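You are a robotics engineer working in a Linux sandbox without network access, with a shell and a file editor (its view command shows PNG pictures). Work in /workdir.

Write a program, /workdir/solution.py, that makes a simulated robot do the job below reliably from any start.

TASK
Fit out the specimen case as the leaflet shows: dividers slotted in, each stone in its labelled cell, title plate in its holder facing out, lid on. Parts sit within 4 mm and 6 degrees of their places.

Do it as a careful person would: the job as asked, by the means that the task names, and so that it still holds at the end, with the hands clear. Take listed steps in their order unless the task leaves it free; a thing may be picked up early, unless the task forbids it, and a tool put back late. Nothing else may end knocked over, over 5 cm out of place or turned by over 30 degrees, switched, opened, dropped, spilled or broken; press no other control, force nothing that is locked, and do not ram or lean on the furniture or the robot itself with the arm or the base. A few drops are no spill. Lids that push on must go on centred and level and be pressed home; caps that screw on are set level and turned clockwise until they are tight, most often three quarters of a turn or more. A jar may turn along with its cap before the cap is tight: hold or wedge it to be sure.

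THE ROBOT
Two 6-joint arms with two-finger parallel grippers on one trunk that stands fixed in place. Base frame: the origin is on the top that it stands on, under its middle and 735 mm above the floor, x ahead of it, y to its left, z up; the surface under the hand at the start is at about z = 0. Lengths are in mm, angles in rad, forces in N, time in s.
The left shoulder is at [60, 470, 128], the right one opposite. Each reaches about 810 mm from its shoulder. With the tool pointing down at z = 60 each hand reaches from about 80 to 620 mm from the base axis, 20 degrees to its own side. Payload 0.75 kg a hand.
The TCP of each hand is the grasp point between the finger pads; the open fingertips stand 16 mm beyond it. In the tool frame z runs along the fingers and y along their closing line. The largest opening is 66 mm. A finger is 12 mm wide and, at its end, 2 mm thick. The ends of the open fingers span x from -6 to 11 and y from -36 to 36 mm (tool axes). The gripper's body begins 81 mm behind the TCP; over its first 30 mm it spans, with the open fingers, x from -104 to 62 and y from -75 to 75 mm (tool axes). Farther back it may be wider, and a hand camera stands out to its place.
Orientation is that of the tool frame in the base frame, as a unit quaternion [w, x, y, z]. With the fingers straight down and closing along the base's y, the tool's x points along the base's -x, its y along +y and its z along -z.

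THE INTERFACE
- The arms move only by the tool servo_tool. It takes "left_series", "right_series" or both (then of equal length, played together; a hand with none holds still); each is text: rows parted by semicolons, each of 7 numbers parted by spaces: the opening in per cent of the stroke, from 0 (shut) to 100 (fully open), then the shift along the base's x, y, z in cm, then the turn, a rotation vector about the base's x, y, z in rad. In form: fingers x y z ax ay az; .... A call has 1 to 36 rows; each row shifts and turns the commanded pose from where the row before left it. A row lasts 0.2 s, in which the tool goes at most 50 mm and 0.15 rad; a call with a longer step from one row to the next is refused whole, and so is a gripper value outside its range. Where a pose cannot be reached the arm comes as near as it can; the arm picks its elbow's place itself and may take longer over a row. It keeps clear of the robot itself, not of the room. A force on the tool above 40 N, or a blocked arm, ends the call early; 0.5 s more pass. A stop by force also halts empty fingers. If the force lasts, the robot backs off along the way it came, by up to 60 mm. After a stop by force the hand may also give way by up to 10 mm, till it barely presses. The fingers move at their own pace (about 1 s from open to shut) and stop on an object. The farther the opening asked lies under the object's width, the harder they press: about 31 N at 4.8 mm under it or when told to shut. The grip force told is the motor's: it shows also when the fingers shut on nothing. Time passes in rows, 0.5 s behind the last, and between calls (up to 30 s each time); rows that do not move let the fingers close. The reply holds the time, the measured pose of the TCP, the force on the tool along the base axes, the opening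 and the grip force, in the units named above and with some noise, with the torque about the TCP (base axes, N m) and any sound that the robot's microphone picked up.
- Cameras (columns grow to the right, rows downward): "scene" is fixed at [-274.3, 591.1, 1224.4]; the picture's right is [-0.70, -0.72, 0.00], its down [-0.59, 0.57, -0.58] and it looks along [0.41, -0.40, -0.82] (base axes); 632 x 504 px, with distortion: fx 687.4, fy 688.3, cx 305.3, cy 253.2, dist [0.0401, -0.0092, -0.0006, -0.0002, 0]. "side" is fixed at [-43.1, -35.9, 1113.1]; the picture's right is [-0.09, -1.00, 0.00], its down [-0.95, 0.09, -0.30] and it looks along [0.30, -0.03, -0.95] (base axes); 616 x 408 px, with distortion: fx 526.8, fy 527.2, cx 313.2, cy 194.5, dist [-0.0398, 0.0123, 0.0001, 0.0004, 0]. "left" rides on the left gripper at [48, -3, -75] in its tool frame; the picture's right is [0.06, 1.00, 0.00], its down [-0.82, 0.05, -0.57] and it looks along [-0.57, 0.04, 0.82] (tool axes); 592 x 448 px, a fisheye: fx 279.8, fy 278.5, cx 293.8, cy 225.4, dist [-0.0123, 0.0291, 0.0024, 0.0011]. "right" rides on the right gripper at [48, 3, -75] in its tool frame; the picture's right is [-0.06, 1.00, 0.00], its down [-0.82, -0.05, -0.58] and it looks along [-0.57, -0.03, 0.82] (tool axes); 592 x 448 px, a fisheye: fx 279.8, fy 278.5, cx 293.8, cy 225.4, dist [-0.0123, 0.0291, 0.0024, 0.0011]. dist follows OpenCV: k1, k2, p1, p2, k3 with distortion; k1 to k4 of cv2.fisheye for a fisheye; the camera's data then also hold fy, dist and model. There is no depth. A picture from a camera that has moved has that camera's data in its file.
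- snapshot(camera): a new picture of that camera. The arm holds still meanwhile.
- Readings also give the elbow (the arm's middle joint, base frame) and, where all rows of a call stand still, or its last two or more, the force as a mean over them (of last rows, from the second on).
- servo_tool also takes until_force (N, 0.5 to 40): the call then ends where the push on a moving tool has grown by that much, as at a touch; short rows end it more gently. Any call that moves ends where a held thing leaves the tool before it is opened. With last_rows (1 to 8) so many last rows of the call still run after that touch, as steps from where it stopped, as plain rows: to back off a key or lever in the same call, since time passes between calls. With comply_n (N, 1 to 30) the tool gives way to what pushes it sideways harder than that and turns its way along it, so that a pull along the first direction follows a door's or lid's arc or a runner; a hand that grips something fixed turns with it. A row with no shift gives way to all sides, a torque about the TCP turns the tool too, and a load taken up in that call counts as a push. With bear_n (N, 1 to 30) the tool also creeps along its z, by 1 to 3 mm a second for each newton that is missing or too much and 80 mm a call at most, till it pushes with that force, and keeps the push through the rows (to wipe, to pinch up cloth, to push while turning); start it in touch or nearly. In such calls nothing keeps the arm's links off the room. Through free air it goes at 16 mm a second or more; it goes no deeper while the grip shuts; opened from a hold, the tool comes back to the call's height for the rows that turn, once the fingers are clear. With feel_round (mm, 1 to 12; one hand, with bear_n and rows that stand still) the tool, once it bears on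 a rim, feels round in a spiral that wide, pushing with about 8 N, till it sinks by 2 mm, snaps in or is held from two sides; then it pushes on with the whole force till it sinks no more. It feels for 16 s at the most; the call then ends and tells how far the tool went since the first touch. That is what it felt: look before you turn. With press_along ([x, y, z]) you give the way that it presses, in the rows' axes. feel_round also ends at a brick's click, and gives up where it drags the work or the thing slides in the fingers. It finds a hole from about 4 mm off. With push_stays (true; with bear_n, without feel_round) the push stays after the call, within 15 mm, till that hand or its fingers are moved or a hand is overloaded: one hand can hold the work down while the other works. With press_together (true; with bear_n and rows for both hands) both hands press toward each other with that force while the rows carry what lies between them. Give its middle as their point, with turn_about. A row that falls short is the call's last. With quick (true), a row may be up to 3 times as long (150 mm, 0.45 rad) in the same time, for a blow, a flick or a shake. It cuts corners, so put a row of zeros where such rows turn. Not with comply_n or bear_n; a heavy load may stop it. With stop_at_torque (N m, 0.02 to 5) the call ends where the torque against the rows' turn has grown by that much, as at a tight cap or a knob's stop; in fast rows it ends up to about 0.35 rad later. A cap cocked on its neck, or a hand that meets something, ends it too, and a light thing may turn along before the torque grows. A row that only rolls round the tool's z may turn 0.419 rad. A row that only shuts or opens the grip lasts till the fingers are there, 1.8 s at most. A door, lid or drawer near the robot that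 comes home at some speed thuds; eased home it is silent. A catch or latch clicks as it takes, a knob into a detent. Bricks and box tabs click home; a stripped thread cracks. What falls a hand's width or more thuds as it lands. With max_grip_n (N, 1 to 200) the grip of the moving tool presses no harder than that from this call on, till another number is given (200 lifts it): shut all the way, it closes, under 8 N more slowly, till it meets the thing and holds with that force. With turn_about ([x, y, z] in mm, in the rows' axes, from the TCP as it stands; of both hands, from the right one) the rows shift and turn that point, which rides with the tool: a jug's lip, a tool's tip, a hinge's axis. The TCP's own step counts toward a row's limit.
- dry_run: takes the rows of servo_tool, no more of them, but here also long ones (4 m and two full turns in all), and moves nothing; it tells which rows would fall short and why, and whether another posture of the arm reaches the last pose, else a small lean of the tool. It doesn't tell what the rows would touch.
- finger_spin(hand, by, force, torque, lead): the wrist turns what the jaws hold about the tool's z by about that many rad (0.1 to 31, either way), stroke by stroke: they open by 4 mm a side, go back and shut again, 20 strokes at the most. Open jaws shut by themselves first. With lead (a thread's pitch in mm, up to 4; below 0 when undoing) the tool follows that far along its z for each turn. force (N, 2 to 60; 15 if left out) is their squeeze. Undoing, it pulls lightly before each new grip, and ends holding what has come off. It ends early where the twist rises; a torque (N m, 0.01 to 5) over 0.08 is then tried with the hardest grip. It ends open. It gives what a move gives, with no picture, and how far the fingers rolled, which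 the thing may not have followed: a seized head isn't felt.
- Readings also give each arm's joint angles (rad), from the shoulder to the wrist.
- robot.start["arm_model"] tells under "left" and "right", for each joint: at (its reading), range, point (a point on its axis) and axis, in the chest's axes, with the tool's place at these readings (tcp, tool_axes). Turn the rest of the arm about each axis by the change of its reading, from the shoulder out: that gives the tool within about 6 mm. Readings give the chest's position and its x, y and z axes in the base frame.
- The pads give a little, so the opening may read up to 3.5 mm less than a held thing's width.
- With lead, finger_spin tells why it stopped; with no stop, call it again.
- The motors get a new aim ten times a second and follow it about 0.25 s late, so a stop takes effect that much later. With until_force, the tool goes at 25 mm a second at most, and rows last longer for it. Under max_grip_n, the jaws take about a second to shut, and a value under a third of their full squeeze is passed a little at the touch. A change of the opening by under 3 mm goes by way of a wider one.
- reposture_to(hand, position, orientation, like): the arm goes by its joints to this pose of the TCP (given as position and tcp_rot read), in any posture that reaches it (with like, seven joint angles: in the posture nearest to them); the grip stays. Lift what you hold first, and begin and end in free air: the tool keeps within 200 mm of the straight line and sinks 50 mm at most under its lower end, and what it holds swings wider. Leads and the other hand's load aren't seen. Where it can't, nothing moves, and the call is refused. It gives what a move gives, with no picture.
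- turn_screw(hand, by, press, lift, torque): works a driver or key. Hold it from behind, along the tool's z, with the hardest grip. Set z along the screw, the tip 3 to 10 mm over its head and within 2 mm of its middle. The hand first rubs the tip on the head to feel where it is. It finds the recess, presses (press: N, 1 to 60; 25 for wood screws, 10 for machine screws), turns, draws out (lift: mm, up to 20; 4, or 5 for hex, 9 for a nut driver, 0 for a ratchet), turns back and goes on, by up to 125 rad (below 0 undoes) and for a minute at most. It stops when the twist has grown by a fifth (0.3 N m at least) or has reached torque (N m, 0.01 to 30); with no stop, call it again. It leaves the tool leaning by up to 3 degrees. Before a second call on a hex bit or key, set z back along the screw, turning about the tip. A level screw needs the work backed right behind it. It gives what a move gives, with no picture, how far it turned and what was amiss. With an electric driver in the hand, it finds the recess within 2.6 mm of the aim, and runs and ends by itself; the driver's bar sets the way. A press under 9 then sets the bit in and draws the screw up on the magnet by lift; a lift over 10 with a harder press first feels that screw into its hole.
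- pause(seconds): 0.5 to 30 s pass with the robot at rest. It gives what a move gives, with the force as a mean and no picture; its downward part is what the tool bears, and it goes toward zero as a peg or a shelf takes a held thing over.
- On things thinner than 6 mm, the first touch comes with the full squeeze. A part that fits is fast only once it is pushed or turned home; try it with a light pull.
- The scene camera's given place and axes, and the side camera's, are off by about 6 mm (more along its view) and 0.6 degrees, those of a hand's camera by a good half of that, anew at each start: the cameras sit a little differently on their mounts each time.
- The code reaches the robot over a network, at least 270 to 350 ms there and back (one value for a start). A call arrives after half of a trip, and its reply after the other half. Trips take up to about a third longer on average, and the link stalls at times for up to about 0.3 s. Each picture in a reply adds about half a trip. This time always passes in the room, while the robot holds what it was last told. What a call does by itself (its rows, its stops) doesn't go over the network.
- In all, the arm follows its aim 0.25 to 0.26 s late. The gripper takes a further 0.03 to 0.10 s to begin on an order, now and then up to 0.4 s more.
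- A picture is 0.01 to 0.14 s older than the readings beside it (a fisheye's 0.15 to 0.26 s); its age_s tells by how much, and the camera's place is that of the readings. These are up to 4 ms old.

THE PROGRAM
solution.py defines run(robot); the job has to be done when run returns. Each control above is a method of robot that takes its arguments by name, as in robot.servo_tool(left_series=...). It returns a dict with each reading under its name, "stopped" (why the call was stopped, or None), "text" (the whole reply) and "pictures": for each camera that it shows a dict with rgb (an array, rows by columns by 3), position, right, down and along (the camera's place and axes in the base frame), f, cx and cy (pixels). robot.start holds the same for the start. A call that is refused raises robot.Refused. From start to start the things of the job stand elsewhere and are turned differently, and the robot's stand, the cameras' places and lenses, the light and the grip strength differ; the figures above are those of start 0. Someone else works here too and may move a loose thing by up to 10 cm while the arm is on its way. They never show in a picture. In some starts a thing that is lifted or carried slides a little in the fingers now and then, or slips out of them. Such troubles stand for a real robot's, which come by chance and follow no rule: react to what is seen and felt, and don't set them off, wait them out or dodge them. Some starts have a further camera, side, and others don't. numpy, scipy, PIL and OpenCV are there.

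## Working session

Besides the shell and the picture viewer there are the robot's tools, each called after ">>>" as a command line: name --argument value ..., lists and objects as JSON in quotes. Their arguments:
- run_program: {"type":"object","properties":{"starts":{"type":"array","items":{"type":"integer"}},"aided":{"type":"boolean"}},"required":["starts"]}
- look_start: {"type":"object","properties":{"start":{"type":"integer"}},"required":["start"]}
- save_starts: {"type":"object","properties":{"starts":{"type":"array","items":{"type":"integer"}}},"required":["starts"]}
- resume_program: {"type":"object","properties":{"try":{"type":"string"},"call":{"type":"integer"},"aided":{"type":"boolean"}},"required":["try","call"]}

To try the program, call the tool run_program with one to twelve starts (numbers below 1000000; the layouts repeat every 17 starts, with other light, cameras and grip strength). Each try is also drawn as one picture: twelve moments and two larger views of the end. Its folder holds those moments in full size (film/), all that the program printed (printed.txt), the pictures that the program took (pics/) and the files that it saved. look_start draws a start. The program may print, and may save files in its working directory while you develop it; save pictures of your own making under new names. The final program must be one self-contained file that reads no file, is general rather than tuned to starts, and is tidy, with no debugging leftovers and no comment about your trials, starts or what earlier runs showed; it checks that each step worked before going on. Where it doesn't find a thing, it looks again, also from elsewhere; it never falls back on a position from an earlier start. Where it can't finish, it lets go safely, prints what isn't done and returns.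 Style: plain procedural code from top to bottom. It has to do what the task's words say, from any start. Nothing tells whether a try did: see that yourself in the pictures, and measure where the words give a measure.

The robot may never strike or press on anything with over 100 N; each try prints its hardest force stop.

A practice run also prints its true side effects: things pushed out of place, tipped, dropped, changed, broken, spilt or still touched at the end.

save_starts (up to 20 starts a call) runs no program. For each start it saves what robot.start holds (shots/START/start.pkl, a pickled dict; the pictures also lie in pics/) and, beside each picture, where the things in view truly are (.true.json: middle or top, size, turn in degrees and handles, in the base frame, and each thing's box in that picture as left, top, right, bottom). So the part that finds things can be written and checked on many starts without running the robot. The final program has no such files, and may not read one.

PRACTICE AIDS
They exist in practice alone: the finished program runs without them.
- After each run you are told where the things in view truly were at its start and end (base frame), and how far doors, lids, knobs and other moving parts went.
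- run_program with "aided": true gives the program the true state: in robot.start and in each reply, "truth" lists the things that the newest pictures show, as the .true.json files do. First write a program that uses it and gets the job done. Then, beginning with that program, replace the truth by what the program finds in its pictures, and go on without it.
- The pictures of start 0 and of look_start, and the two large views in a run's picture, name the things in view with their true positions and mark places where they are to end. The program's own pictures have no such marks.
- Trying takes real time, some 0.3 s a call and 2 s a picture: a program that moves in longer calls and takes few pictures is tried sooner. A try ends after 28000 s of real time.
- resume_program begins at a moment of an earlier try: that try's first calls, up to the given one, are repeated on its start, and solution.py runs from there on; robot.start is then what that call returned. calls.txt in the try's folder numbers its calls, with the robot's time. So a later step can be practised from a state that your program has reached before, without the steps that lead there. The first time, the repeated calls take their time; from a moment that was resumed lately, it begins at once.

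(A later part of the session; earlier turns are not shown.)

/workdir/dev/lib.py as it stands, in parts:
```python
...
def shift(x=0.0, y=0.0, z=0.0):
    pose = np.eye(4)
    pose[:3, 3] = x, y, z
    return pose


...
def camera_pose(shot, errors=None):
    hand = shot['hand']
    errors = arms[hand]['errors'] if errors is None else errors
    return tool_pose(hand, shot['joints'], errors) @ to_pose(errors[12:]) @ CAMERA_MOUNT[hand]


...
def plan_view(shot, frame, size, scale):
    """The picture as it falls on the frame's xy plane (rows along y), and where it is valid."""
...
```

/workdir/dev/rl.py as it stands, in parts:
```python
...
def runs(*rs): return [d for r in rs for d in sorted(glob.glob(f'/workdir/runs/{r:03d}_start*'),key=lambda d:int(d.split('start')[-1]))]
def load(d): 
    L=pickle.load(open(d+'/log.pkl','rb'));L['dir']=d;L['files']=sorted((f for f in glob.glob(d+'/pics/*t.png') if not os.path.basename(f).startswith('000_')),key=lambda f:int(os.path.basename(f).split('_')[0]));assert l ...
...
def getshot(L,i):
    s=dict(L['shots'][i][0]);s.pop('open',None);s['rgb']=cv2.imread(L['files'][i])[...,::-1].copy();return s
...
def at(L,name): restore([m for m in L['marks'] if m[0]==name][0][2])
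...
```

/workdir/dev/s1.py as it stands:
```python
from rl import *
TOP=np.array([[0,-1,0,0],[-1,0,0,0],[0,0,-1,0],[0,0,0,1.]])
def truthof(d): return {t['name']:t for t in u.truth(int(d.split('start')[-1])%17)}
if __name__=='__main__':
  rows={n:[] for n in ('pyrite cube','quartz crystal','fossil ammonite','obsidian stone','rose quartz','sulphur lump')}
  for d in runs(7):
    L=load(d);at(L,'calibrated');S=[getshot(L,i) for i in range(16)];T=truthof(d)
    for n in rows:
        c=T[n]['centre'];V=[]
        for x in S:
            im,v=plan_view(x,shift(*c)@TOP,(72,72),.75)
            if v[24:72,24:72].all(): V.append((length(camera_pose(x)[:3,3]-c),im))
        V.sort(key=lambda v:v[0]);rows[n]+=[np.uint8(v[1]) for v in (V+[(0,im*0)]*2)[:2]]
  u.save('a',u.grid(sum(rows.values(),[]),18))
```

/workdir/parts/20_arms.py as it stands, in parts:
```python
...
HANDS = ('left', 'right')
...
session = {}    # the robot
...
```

View /workdir/v/a.png

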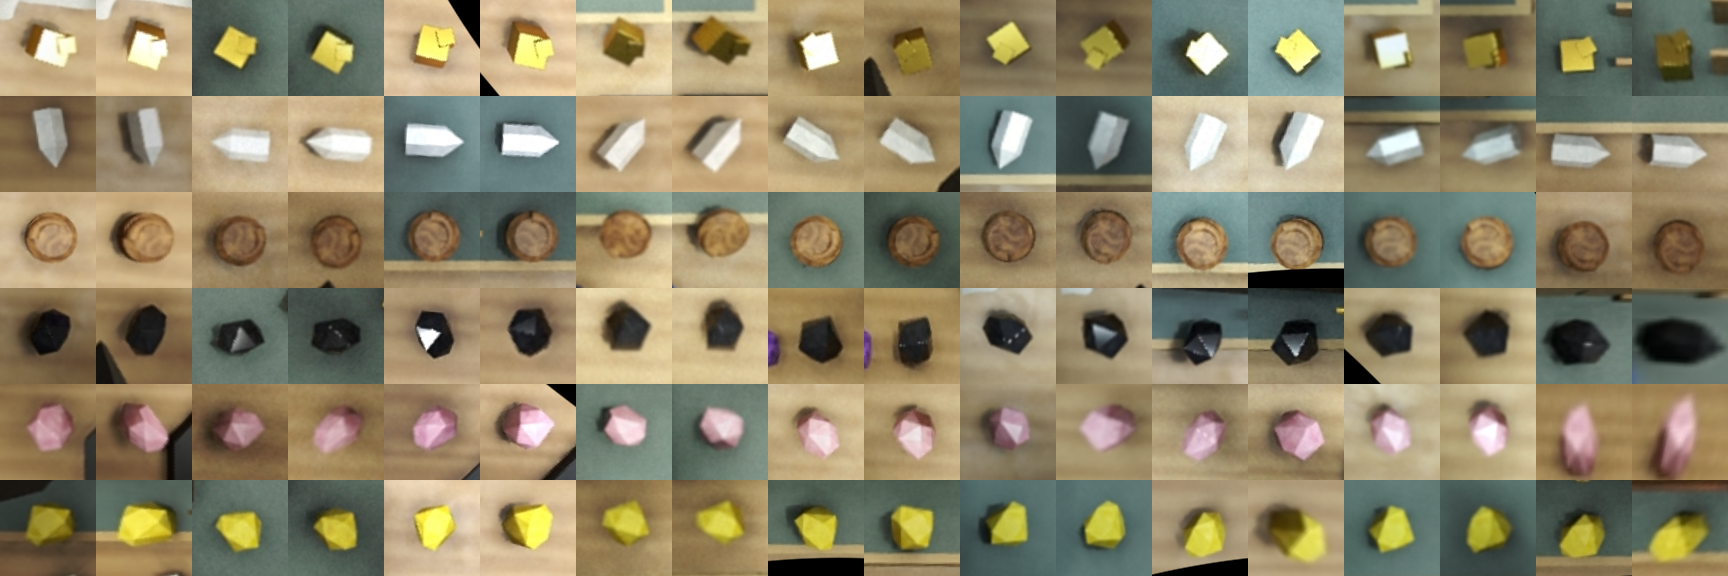

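```bash
cd /workdir/dev; cat > s2.py <<'EOF'
from s1 import *
MIX=np.float32([[1,-1,0],[0,-1,1],[1/3,1/3,1/3]])
def tones(im): return np.log(im+8)@MIX.T
F={}
for d in runs(7):
    L=load(d);at(L,'calibrated');S=[getshot(L,i) for i in range(32)];T=truthof(d);card=session['card'];W={}
    for h in HANDS:
        w=[]
        for x in S[16:]:
            if x['hand']!=h: continue
            im,v=plan_view(x,card,(120,180),3);w.append(np.median(tones(im)[v],0))
        W[h]=np.median(w,0);print(d[-6:],h,W[h],np.std(w,0),end=' | ')
    print()
    for n in T:
        if 'div' in n or 'case' in n: continue
        c=T[n]['centre']
        for x in S[:16]:
            im,v=plan_view(x,shift(*c)@TOP,(72,72),1)
            e=camera_pose(x)[:3,3]-c
            if v[24:48,24:48].all() and np.hypot(*e[:2])<260:
                t=tones(im)-W[x['hand']]*[1,1,0];r=np.hypot(*np.mgrid[-36:36,-36:36]);a=np.median(t[r<9],0);b=np.median(t[(r>27)&(r<35)&v],0)
                k='mat' if b[0]<0 else 'wood';F.setdefault(k,[]).append(b);F.setdefault(n+' '+k,[]).append(np.r_[a[:2],a[2]-b[2],a[:2]-b[:2]])
for n in sorted(F): print('%-24s'%n,len(F[n]),np.median(F[n],0),np.std(F[n],0))
EOF
python s2.py
```

```text
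start0 left [ 0.02 -0.09  5.19] [0.   0.   0.04] | start0 right [ 0.02 -0.11  5.26] [0.   0.01 0.11] | 
start1 left [ 0.04 -0.11  5.25] [0.   0.   0.06] | start1 right [ 0.02 -0.11  5.24] [0.   0.01 0.13] | 
start2 left [ 0.   -0.08  5.35] [0.   0.   0.07] | start2 right [ 0.   -0.06  5.36] [0.   0.01 0.11] | 
start3 left [ 0.04 -0.09  5.44] [0.   0.   0.03] | start3 right [ 0.   -0.09  5.43] [0.   0.02 0.07] | 
start4 left [ 0.01 -0.1   5.32] [0.   0.01 0.07] | start4 right [ 0.01 -0.13  5.21] [0.   0.02 0.1 ] | 
start5 left [-0.02 -0.05  5.42] [0.   0.   0.09] | start5 right [-0.03 -0.07  5.18] [0.   0.01 0.12] | 
start6 left [-0.01 -0.03  5.43] [0.01 0.01 0.1 ] | start6 right [-0.03 -0.06  5.31] [0.   0.01 0.13] | 
start7 left [-0.04 -0.06  5.4 ] [0.   0.01 0.08] | start7 right [-0.04 -0.08  5.25] [0.   0.01 0.1 ] | 
start8 left [ 0.02 -0.09  5.33] [0.   0.   0.03] | start8 right [ 0.01 -0.11  5.17] [0.   0.01 0.11] | 
amethyst cluster mat     7 [ 0.42  0.99 -0.32  0.62  0.93] [0.02 0.03 0.13 0.02 0.04]
amethyst cluster wood    23 [ 0.44  0.94 -0.56  0.3   1.13] [0.02 0.04 0.13 0.04 0.06]
fossil ammonite mat      19 [ 0.21 -0.24  0.08  0.38 -0.26] [0.04 0.05 0.09 0.04 0.05]
fossil ammonite wood     14 [ 0.25 -0.25 -0.24  0.11 -0.03] [0.04 0.07 0.05 0.03 0.09]
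jasper pebble mat        23 [ 0.98 -0.11 -0.31  1.11 -0.14] [0.06 0.03 0.07 0.07 0.03]
jasper pebble wood       3 [ 0.94 -0.07 -0.51  0.81  0.07] [0.02 0.02 0.01 0.01 0.02]
malachite pebble mat     3 [-0.93 -0.4  -0.22 -0.76 -0.42] [0.03 0.01 0.07 0.03 0.01]
malachite pebble wood    22 [-0.89 -0.39 -0.38 -1.06 -0.13] [0.09 0.04 0.09 0.1  0.05]
mat                      129 [-0.17  0.03  4.79] [0.03 0.02 0.17]
obsidian stone mat       8 [-0.04  0.11 -0.8   0.12  0.09] [0.01 0.01 0.23 0.04 0.02]
obsidian stone wood      17 [-0.02  0.13 -1.29 -0.15  0.31] [0.02 0.03 0.43 0.04 0.06]
pyrite cube mat          11 [ 0.08 -0.78  0.38  0.26 -0.8 ] [0.05 0.28 0.3  0.06 0.28]
pyrite cube wood         19 [ 0.09 -0.78  0.01 -0.03 -0.55] [0.07 0.38 0.5  0.07 0.37]
quartz crystal mat       8 [-0.02  0.06  0.67  0.17  0.01] [0.01 0.01 0.12 0.03 0.01]
quartz crystal wood      27 [-0.02  0.07  0.37 -0.14  0.25] [0.02 0.02 0.17 0.04 0.06]
rose quartz mat          4 [0.13 0.11 0.56 0.27 0.12] [0.04 0.   0.08 0.04 0.  ]
rose quartz wood         16 [0.22 0.15 0.4  0.04 0.37] [0.06 0.01 0.13 0.05 0.06]
sodalite stone mat       24 [-0.36  0.67 -0.   -0.19  0.62] [0.07 0.11 0.1  0.07 0.11]
sodalite stone wood      8 [-0.35  0.65 -0.33 -0.49  0.88] [0.01 0.08 0.08 0.03 0.13]
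sulphur lump mat         22 [ 0.04 -0.91  0.36  0.21 -0.92] [0.01 0.13 0.07 0.02 0.13]
sulphur lump wood        6 [ 0.04 -0.92  0.11 -0.11 -0.68] [0.02 0.08 0.19 0.02 0.1 ]
wood                     155 [ 0.14 -0.2   4.92] [0.03 0.06 0.21]
```

```bash
cd /workdir; ls parts dev; wc -l parts/*
```

```text
dev:
build.py
cal0.pkl
cal1.pkl
cal8.pkl
calib.pkl
cov.npz
cov.py
devlog.py
geo.py
kin.py
lib.py
m1.py
m2.py
m3.py
mini.py
r1.py
r2.py
r3.py
r4.py
r5.py
r6.py
r7.py
r8.py
ringfit.py
ringposes.pkl
rl.py
s1.py
s2.py
t1.py
t2.py
t3.py
t4.py
t5.py
t6.py
t7.py
t8.py
t9.py
u.py
x1.py
x2.py

parts:
10_geometry.py
20_arms.py
30_room.py
40_pictures.py
45_shapes.py
50_fit.py
60_calibrate.py
   73 parts/10_geometry.py
  166 parts/20_arms.py
  145 parts/30_room.py
  121 parts/40_pictures.py
   47 parts/45_shapes.py
  108 parts/50_fit.py
  128 parts/60_calibrate.py
  788 total
```

```bash
cd /workdir; cat parts/00* parts/10* parts/20* parts/30*
```

```text
import itertools

import cv2
import numpy as np
from scipy.optimize import least_squares, linear_sum_assignment
from scipy.spatial.transform import Rotation

cv2.setNumThreads(1)


class Trouble(Exception):
    """A step did not work out."""


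# --------------------------------------------------------------------------
# Poses: 4x4 matrices in mm, single or stacked
# --------------------------------------------------------------------------

def shift(x=0.0, y=0.0, z=0.0):
    pose = np.eye(4)
    pose[:3, 3] = x, y, z
    return pose


def turn(axis, angle):
    angle = np.asarray(angle, float)
    pose = np.tile(np.eye(4), angle.shape + (1, 1))
    i, j = {'x': (1, 2), 'y': (2, 0), 'z': (0, 1)}[axis]
    pose[..., i, i] = pose[..., j, j] = np.cos(angle)
    pose[..., j, i] = np.sin(angle)
    pose[..., i, j] = -np.sin(angle)
    return pose


def to_pose(vector):
    """The pose of a position followed by a rotation vector."""
    pose = shift(*vector[:3])
    pose[:3, :3] = cv2.Rodrigues(np.array(vector[3:], float))[0]
    return pose


def gap(start, end):
    """The shift and the turn, along the base axes, that lead from one pose to another."""
    rotation = Rotation.from_matrix(end[:3, :3] @ start[:3, :3].T)
    return np.r_[end[:3, 3] - start[:3, 3], rotation.as_rotvec()]


def inverse(pose):
    return np.linalg.inv(pose)


def apply(pose, points):
    return np.asarray(points) @ pose[:3, :3].T + pose[:3, 3]


def length(vectors):
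    return np.linalg.norm(vectors, axis=-1)


def heading(pose):
    return np.arctan2(pose[1, 0], pose[0, 0])


def box(x, y, z):
    """Middle and half size of the box with these three ranges."""
    low, high = np.sort([x, y, z], axis=1).T
    return np.r_[(low + high) / 2, (high - low) / 2]


def grid(*axes):
    return np.array(list(itertools.product(*axes)), float)


# --------------------------------------------------------------------------
# The arms
# --------------------------------------------------------------------------

HANDS = ('left', 'right')
OTHER = {'left': 'right', 'right': 'left'}
SIDE = {'left': 1, 'right': -1}
SHOULDER = {hand: shift(60, 470 * SIDE[hand], 128) for hand in HANDS}
UPPER_ARM, UPPER_LEAN = np.hypot(60, 300), np.arctan2(60, 300)
FOREARM, WRIST_TO_TCP, FULL_OPENING = 300.0, 199.7, 66.0
JOINT_LOW = np.array([-2.9, -1.6, 0.48, -1.9, 0.35, -2.92])
JOINT_HIGH = np.array([2.9, 1.15, 2.9, 1.9, 2.08, 2.92])
POINTING_DOWN = np.diag([-1.0, 1, -1, 1])
CAMERA_MOUNT = {'left': to_pose([48, -3, -74.8, -0.4905, -0.4614, 1.4593]),
                'right': to_pose([48, 3, -74.0, -0.4694, -0.4977, 1.5742])}
# Usual size of an arm's errors: six joint zeros, its stand, its camera's mount.
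ERROR_SIZE = np.repeat([0.02, 0.05, 3, 0.005, 4, 0.005], 3)

arms = {}       # for each hand: joints, opening, errors, held thing
things = {}     # for each thing that has been found: pose, shape
session = {}    # the robot


def links(hand, joints):
    """Poses of the elbow and of the TCP for these joint angles."""
    q = np.moveaxis(np.asarray(joints), -1, 0)
    elbow = (SHOULDER[hand] @ turn('z', q[0]) @ turn('y', q[1]) @ shift(60, 0, 300)
             @ turn('y', q[2] - np.pi / 2))
    tool = (elbow @ shift(FOREARM) @ turn('x', q[3]) @ turn('y', q[4]) @ turn('x', q[5])
            @ turn('y', np.pi / 2) @ shift(z=WRIST_TO_TCP))
    return elbow, tool


def solve_joints(hand, tool):
    """Joint angles for a pose of the TCP; the arm is stretched out where it is too far."""
    wrist = tool[..., :3, 3] - tool[..., :3, 2] * WRIST_TO_TCP - SHOULDER[hand][:3, 3]
    x, y, z = np.moveaxis(wrist, -1, 0)
    cosine = (length(wrist) ** 2 - UPPER_ARM ** 2 - FOREARM ** 2) / (2 * UPPER_ARM * FOREARM)
    bend = np.arccos(np.clip(cosine, -1, 1))
    swing = np.arctan2(y, x)
    lean = (np.arctan2(np.hypot(x, y), z) - UPPER_LEAN
            - np.arctan2(FOREARM * np.sin(bend), UPPER_ARM + FOREARM * np.cos(bend)))
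    elbow = bend + UPPER_LEAN
    rest = turn('y', np.pi / 2 - lean - elbow) @ turn('z', -swing) @ tool @ turn('y', -np.pi / 2)
    return np.stack([swing, lean, elbow, np.arctan2(rest[..., 1, 0], -rest[..., 2, 0]),
                     np.arccos(np.clip(rest[..., 0, 0], -1, 1)),
                     np.arctan2(rest[..., 0, 1], rest[..., 0, 2])], axis=-1)


def tool_pose(hand, joints=None, errors=None):
    """Where the TCP truly is when the joints read like this (as now, if not given)."""
    joints = arms[hand]['joints'] if joints is None else joints
    errors = arms[hand]['errors'] if errors is None else errors
    return to_pose(errors[6:12]) @ links(hand, joints + errors[:6])[1]


def joints_for(hand, tool):
    """The joint readings at which the TCP truly has this pose."""
    errors = arms[hand]['errors']
    return solve_joints(hand, inverse(to_pose(errors[6:12])) @ tool) - errors[:6]


def joint_margin(joints):
    return np.minimum(joints - JOINT_LOW, JOINT_HIGH - joints).min(axis=-1)


def motor_aim(hand, joints, push):
    """The pose to command so that the soft joints come to these angles.

    Each joint sags under the arm's weight and trails by its friction; push (-1 to 1)
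    is the share of that friction which the motor is to take up, and which way.
    """
    elbow, tool = links(hand, joints + np.r_[np.zeros((1, 6)), np.eye(6) * 1e-4])
    energy = (0.52 * elbow[:, 2, 3] + 0.6 * (elbow @ [150, 0, 0, 1])[:, 2]
              + 0.9 * (tool @ [-15, 0, -105, 1])[:, 2])
    torque = (energy[0] - energy[1:]) * 98.1
    sag = torque * [0, 2.85, 2.4, 12, 12, 0]
    friction = np.array([4.8, 3.5 + 1.15 * abs(torque[1]), 8, 2.6, 1.5, 5.8])
    return links(hand, joints + (friction * push - sag) / 1000)[1]


def take_readings(reply):
    for hand in HANDS:
        w, x, y, z = reply[hand + '_tcp_rot']
        tool = to_pose(np.r_[reply[hand + '_position'],
                             Rotation.from_quat([x, y, z, w]).as_rotvec()])
        arms[hand].update(joints=solve_joints(hand, tool), width=reply[hand + '_gripper_width'])
        if arms[hand]['held']:
            things[arms[hand]['held']]['pose'] = tool_pose(hand) @ arms[hand]['in_hand']


def servo(hand, steps, **options):
    """Send rows of shifts and turns (mm, rad). Tells why the arm was stopped, if it was."""
    percent = np.clip(100 * arms[hand]['opening'] / FULL_OPENING, 0, 100)
    rows = [' '.join(f'{value:.5f}' for value in (percent, *step[:3] / 10, *step[3:]))
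            for step in steps]
    for first in range(0, len(rows), 36):
        series = {hand + '_series': '; '.join(rows[first:first + 36])}
        reply = session['robot'].servo_tool(**series, **options)
        take_readings(reply)
        if reply['stopped']:
            return reply['stopped']
    return None


def follow(hand, path, boost=1.0, **options):
    """Run through a list of joint angles, one a row, and ease off the motors at its end."""
    arm = arms[hand]
    aims = [motor_aim(hand, arm['aimed'], 0)]
    for before, joints in zip([arm['joints'], *path], path):
        aims.append(motor_aim(hand, joints, boost * np.clip((joints - before) / 0.002, -1, 1)))
    aims += [aims[-1], aims[-1], motor_aim(hand, path[-1], 0)]
    stopped = servo(hand, [gap(a, b) for a, b in zip(aims, aims[1:])], **options)
    # A small miss is partly chance, so only half of it is put down to the aim.
    miss = gap(tool_pose(hand), tool_pose(hand, path[-1]))
    by_chance = not stopped and length(miss[:3]) < 3.5
    arm['aimed'] = (arm['joints'] + path[-1]) / 2 if by_chance else arm['joints']
    return stopped


def paced(hand, path, step):
    """Rows along a dense path of joint angles, with a gentle start and end."""
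    tools = links(hand, path)[1]
    strides = np.maximum(length(np.diff(tools[:, :3, 3], axis=0)) / step,
                         length(np.diff(tools[:, :3, :3], axis=0).reshape(-1, 9)) / 0.16)
    covered = np.r_[0, np.cumsum(strides + 1e-9)]
    speeds = np.minimum(1, 0.45 * np.arange(1, np.ceil(covered[-1] / 2) + 2))
    marks = np.cumsum(np.r_[speeds, speeds[::-1]])
    marks *= covered[-1] / marks[-1]
    return np.stack([np.interp(marks, covered, angles) for angles in path.T], axis=1)


def straight_path(hand, start, end):
    way = gap(start, end)
    tools = []
    for share in np.linspace(0, 1, 3 + int(length(way[:3]) / 8 + length(way[3:]) / 0.05)):
        tools.append(to_pose(way * share) @ shift(*-start[:3, 3]) @ start)
        tools[-1][:3, 3] += start[:3, 3]
    return joints_for(hand, np.array(tools))


def slide(hand, goal, step=20, **options):
    """Move the TCP in a straight line. Tells why the arm was stopped, if it was."""
    path = straight_path(hand, tool_pose(hand), goal)
    if joint_margin(path).min() < -0.1:
        raise Trouble(f'the {hand} arm cannot reach that far')
    return follow(hand, paced(hand, path, step), **options)


def settle(hand, goal, within=0.7, lever=60):
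    """Correct what the joints' friction has left, until the TCP is that near its goal."""
    for _ in range(5):
        miss = gap(tool_pose(hand), goal)
        if max(length(miss[:3]), length(miss[3:]) * lever) < within:
            return
        if length(miss[:3]) > 8 or length(miss[3:]) > 0.05:
            slide(hand, goal)
        else:
            follow(hand, [joints_for(hand, goal)], boost=0.7)


def set_opening(hand, opening):
    arms[hand]['opening'] = min(opening, FULL_OPENING)
    servo(hand, np.zeros((3, 6)))


# --------------------------------------------------------------------------
# Keeping clear of things
# --------------------------------------------------------------------------

MAT_TOP = 9.0
BODY_BALLS = np.array(
    [(0, y, -104, 30) for y in (-50, 0, 50)] + [(50, 0, -88, 18), (0, 0, -150, 46)]
    + [(x, y, -120, 34) for x in (-35, -75) for y in (-20, 20)] + [(0, 0, -205, 58)], float)
FIXTURES = np.array([box((-56, 56), (-56, 56), (0, 70)), box((-30, 30), (-30, 30), (0, 1100))])
STANDS = {hand: box((-30, 150), (380 * SIDE[hand], 560 * SIDE[hand]), (0, 22)) for hand in HANDS}


def finger_points(opening, side):
    """Corners of one finger's outline at several heights, in the tool frame."""
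    return np.array([(x, side * (opening / 2 + y), 16 - up)
                     for up in (0, 6, 12, 18, 24, 30, 36, 44, 52, 61, 74)
                     for x in (-1.5 - 0.42 * up, 4, 9 + 0.2 * up if up < 60 else 31)
                     for y in (0.11 * up, 0.5 + 0.47 * up)])


def hand_balls(opening, load=None):
    """Balls (x, y, z, radius in the tool frame) that cover the hand and what it holds."""
    points = [finger_points(opening, side) for side in (-1, 1)]
    points = np.vstack(points + ([] if load is None else [load]))
    carriages = [(0, side * (opening / 2 + 14), -68, 28) for side in (-1, 1)]
    return np.vstack([np.c_[points, np.zeros(len(points))], carriages, BODY_BALLS])


def carried_points(name, in_hand):
    """Points all over a thing's boxes, in the frame of the hand that holds it."""
    return apply(in_hand, np.vstack([
        grid(*[np.linspace(m - h, m + h, 2 + int(h / 12)) for m, h in zip(part[:3], part[3:])])
        for part in things[name]['shape']['boxes']]))


def arm_balls(hand, joints, balls):
    """Middles (pose, ball, xyz) and radii of the balls that cover an arm."""
    errors = arms[hand]['errors']
    elbow, tool = to_pose(errors[6:12]) @ np.array(links(hand, np.atleast_2d(joints) + errors[:6]))
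    in_hand = balls[:, :3] @ tool[:, :3, :3].transpose(0, 2, 1) + tool[:, None, :3, 3]
    along = np.linspace(0, 1, 6)[:, None]
    joint = elbow[:, None, :3, 3]
    forearm = joint + along * FOREARM * elbow[:, None, :3, 0]
    upper = joint + along * (SHOULDER[hand][:3, 3] - joint)
    return np.concatenate([in_hand, forearm, upper], axis=1), np.r_[balls[:, 3], [50] * 12]


def present_balls(hand):
    arm = arms[hand]
    load = carried_points(arm['held'], arm['in_hand']) if arm['held'] else None
    return hand_balls(max(arm['width'], arm['opening']), load)


def box_distance(points, boxes):
    outside = np.abs(points[..., None, :] - boxes[:, :3]) - boxes[:, 3:]
    return (length(np.maximum(outside, 0)) + np.minimum(outside.max(axis=-1), 0)).min(axis=-1)


def clearance(hand, joints, balls=None, ignore=(), floor=MAT_TOP, other_arm=True):
    """For each row of joint angles, how near the arm comes to anything (60 mm at most)."""
    middles, radii = arm_balls(hand, joints, present_balls(hand) if balls is None else balls)
    room = np.minimum(middles[..., 2] - radii - floor, 60)
    obstacles = [(np.eye(4), np.vstack([FIXTURES, STANDS[hand]]))]
    obstacles += [(thing['pose'], thing['shape']['boxes']) for name, thing in things.items()
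                  if name not in ignore and name != arms[hand]['held']]
    for pose, boxes in obstacles:
        local = apply(inverse(pose), middles)
        low, high = (boxes[:, :3] - boxes[:, 3:]).min(0), (boxes[:, :3] + boxes[:, 3:]).max(0)
        near = np.maximum(low - local, local - high).max(axis=-1) - radii < room
        away = box_distance(local[near], boxes) - np.broadcast_to(radii, near.shape)[near]
        room[near] = np.minimum(room[near], away)
    room = room.min(axis=1)
    if other_arm:
        other = OTHER[hand]
        theirs, sizes = arm_balls(other, arms[other]['joints'], hand_balls(arms[other]['width']))
        room = np.minimum(room, ball_distance(middles, radii, theirs[0], sizes))
    return room


def ball_distance(middles, radii, others, other_radii):
    """For each pose, the least distance of its balls from a set of other balls."""
    keep, keep_other = thinned(radii), thinned(other_radii)
    apart = length(middles[:, keep, None] - others[keep_other])
    return (apart - np.maximum(radii[keep, None], 4) - np.maximum(other_radii[keep_other], 4)
            ).min(axis=(1, 2))


def thinned(radii):
    return (radii > 0) | (np.arange(len(radii)) % 5 == 0)


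def rest_joints(hand):
    return joints_for(hand, shift(260, 400 * SIDE[hand], 230) @ POINTING_DOWN)


def free_path(hand, goal):
    """A dense path of joint angles to the goal that keeps off everything known, or None."""
    start = arms[hand]['joints']

    def raised(joints, up):
        tool = tool_pose(hand, joints)
        for back in np.linspace(0, 0.4, 9):
            inward = (SHOULDER[hand][:2, 3] - tool[:2, 3]) * back
            higher = joints_for(hand, shift(*inward, up) @ tool)
            if joint_margin(higher) > 0:
                return higher
        return joints

    routes = [[]]
    for via in ([], [rest_joints(hand)]):
        for up in (40, 90, 150):
            routes += [[raised(start, up), *via, raised(goal, up)], [*via, raised(goal, up)],
                       [raised(start, up), *via]]
    ends = clearance(hand, [start, goal]) - 2
    for route in routes:
        corners = [start, *route, goal]
        path = np.vstack([np.linspace(a, b, 2 + int(np.abs(b - a) @ [40, 40, 30, 15, 15, 10]))
                          for a, b in zip(corners, corners[1:])])
        places = links(hand, path)[1][:, :3, 3]
        wanted = np.minimum(ends[0] + length(places - places[0]) / 5,
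                            ends[1] + length(places - places[-1]) / 5)
        if (clearance(hand, path) > np.minimum(wanted, 22)).all():
            return path
    return None


def travel(hand, goal):
    """Take the arm through free air to these joint angles; the other arm makes room."""
    path = free_path(hand, goal)
    if path is None and not arms[OTHER[hand]]['held']:
        aside = free_path(OTHER[hand], rest_joints(OTHER[hand]))
        if aside is not None:
            follow(OTHER[hand], paced(OTHER[hand], aside, 40))
            path = free_path(hand, goal)
    if path is None:
        raise Trouble(f'the {hand} arm has no free way')
    if follow(hand, paced(hand, path, 30 if arms[hand]['held'] else 40)):
        raise Trouble(f'the {hand} arm was stopped on its way')


def rest(hand):
    if np.abs(arms[hand]['joints'] - rest_joints(hand)).max() > 0.1:
        travel(hand, rest_joints(hand))

cat: 'parts/00*': No such file or directory
```

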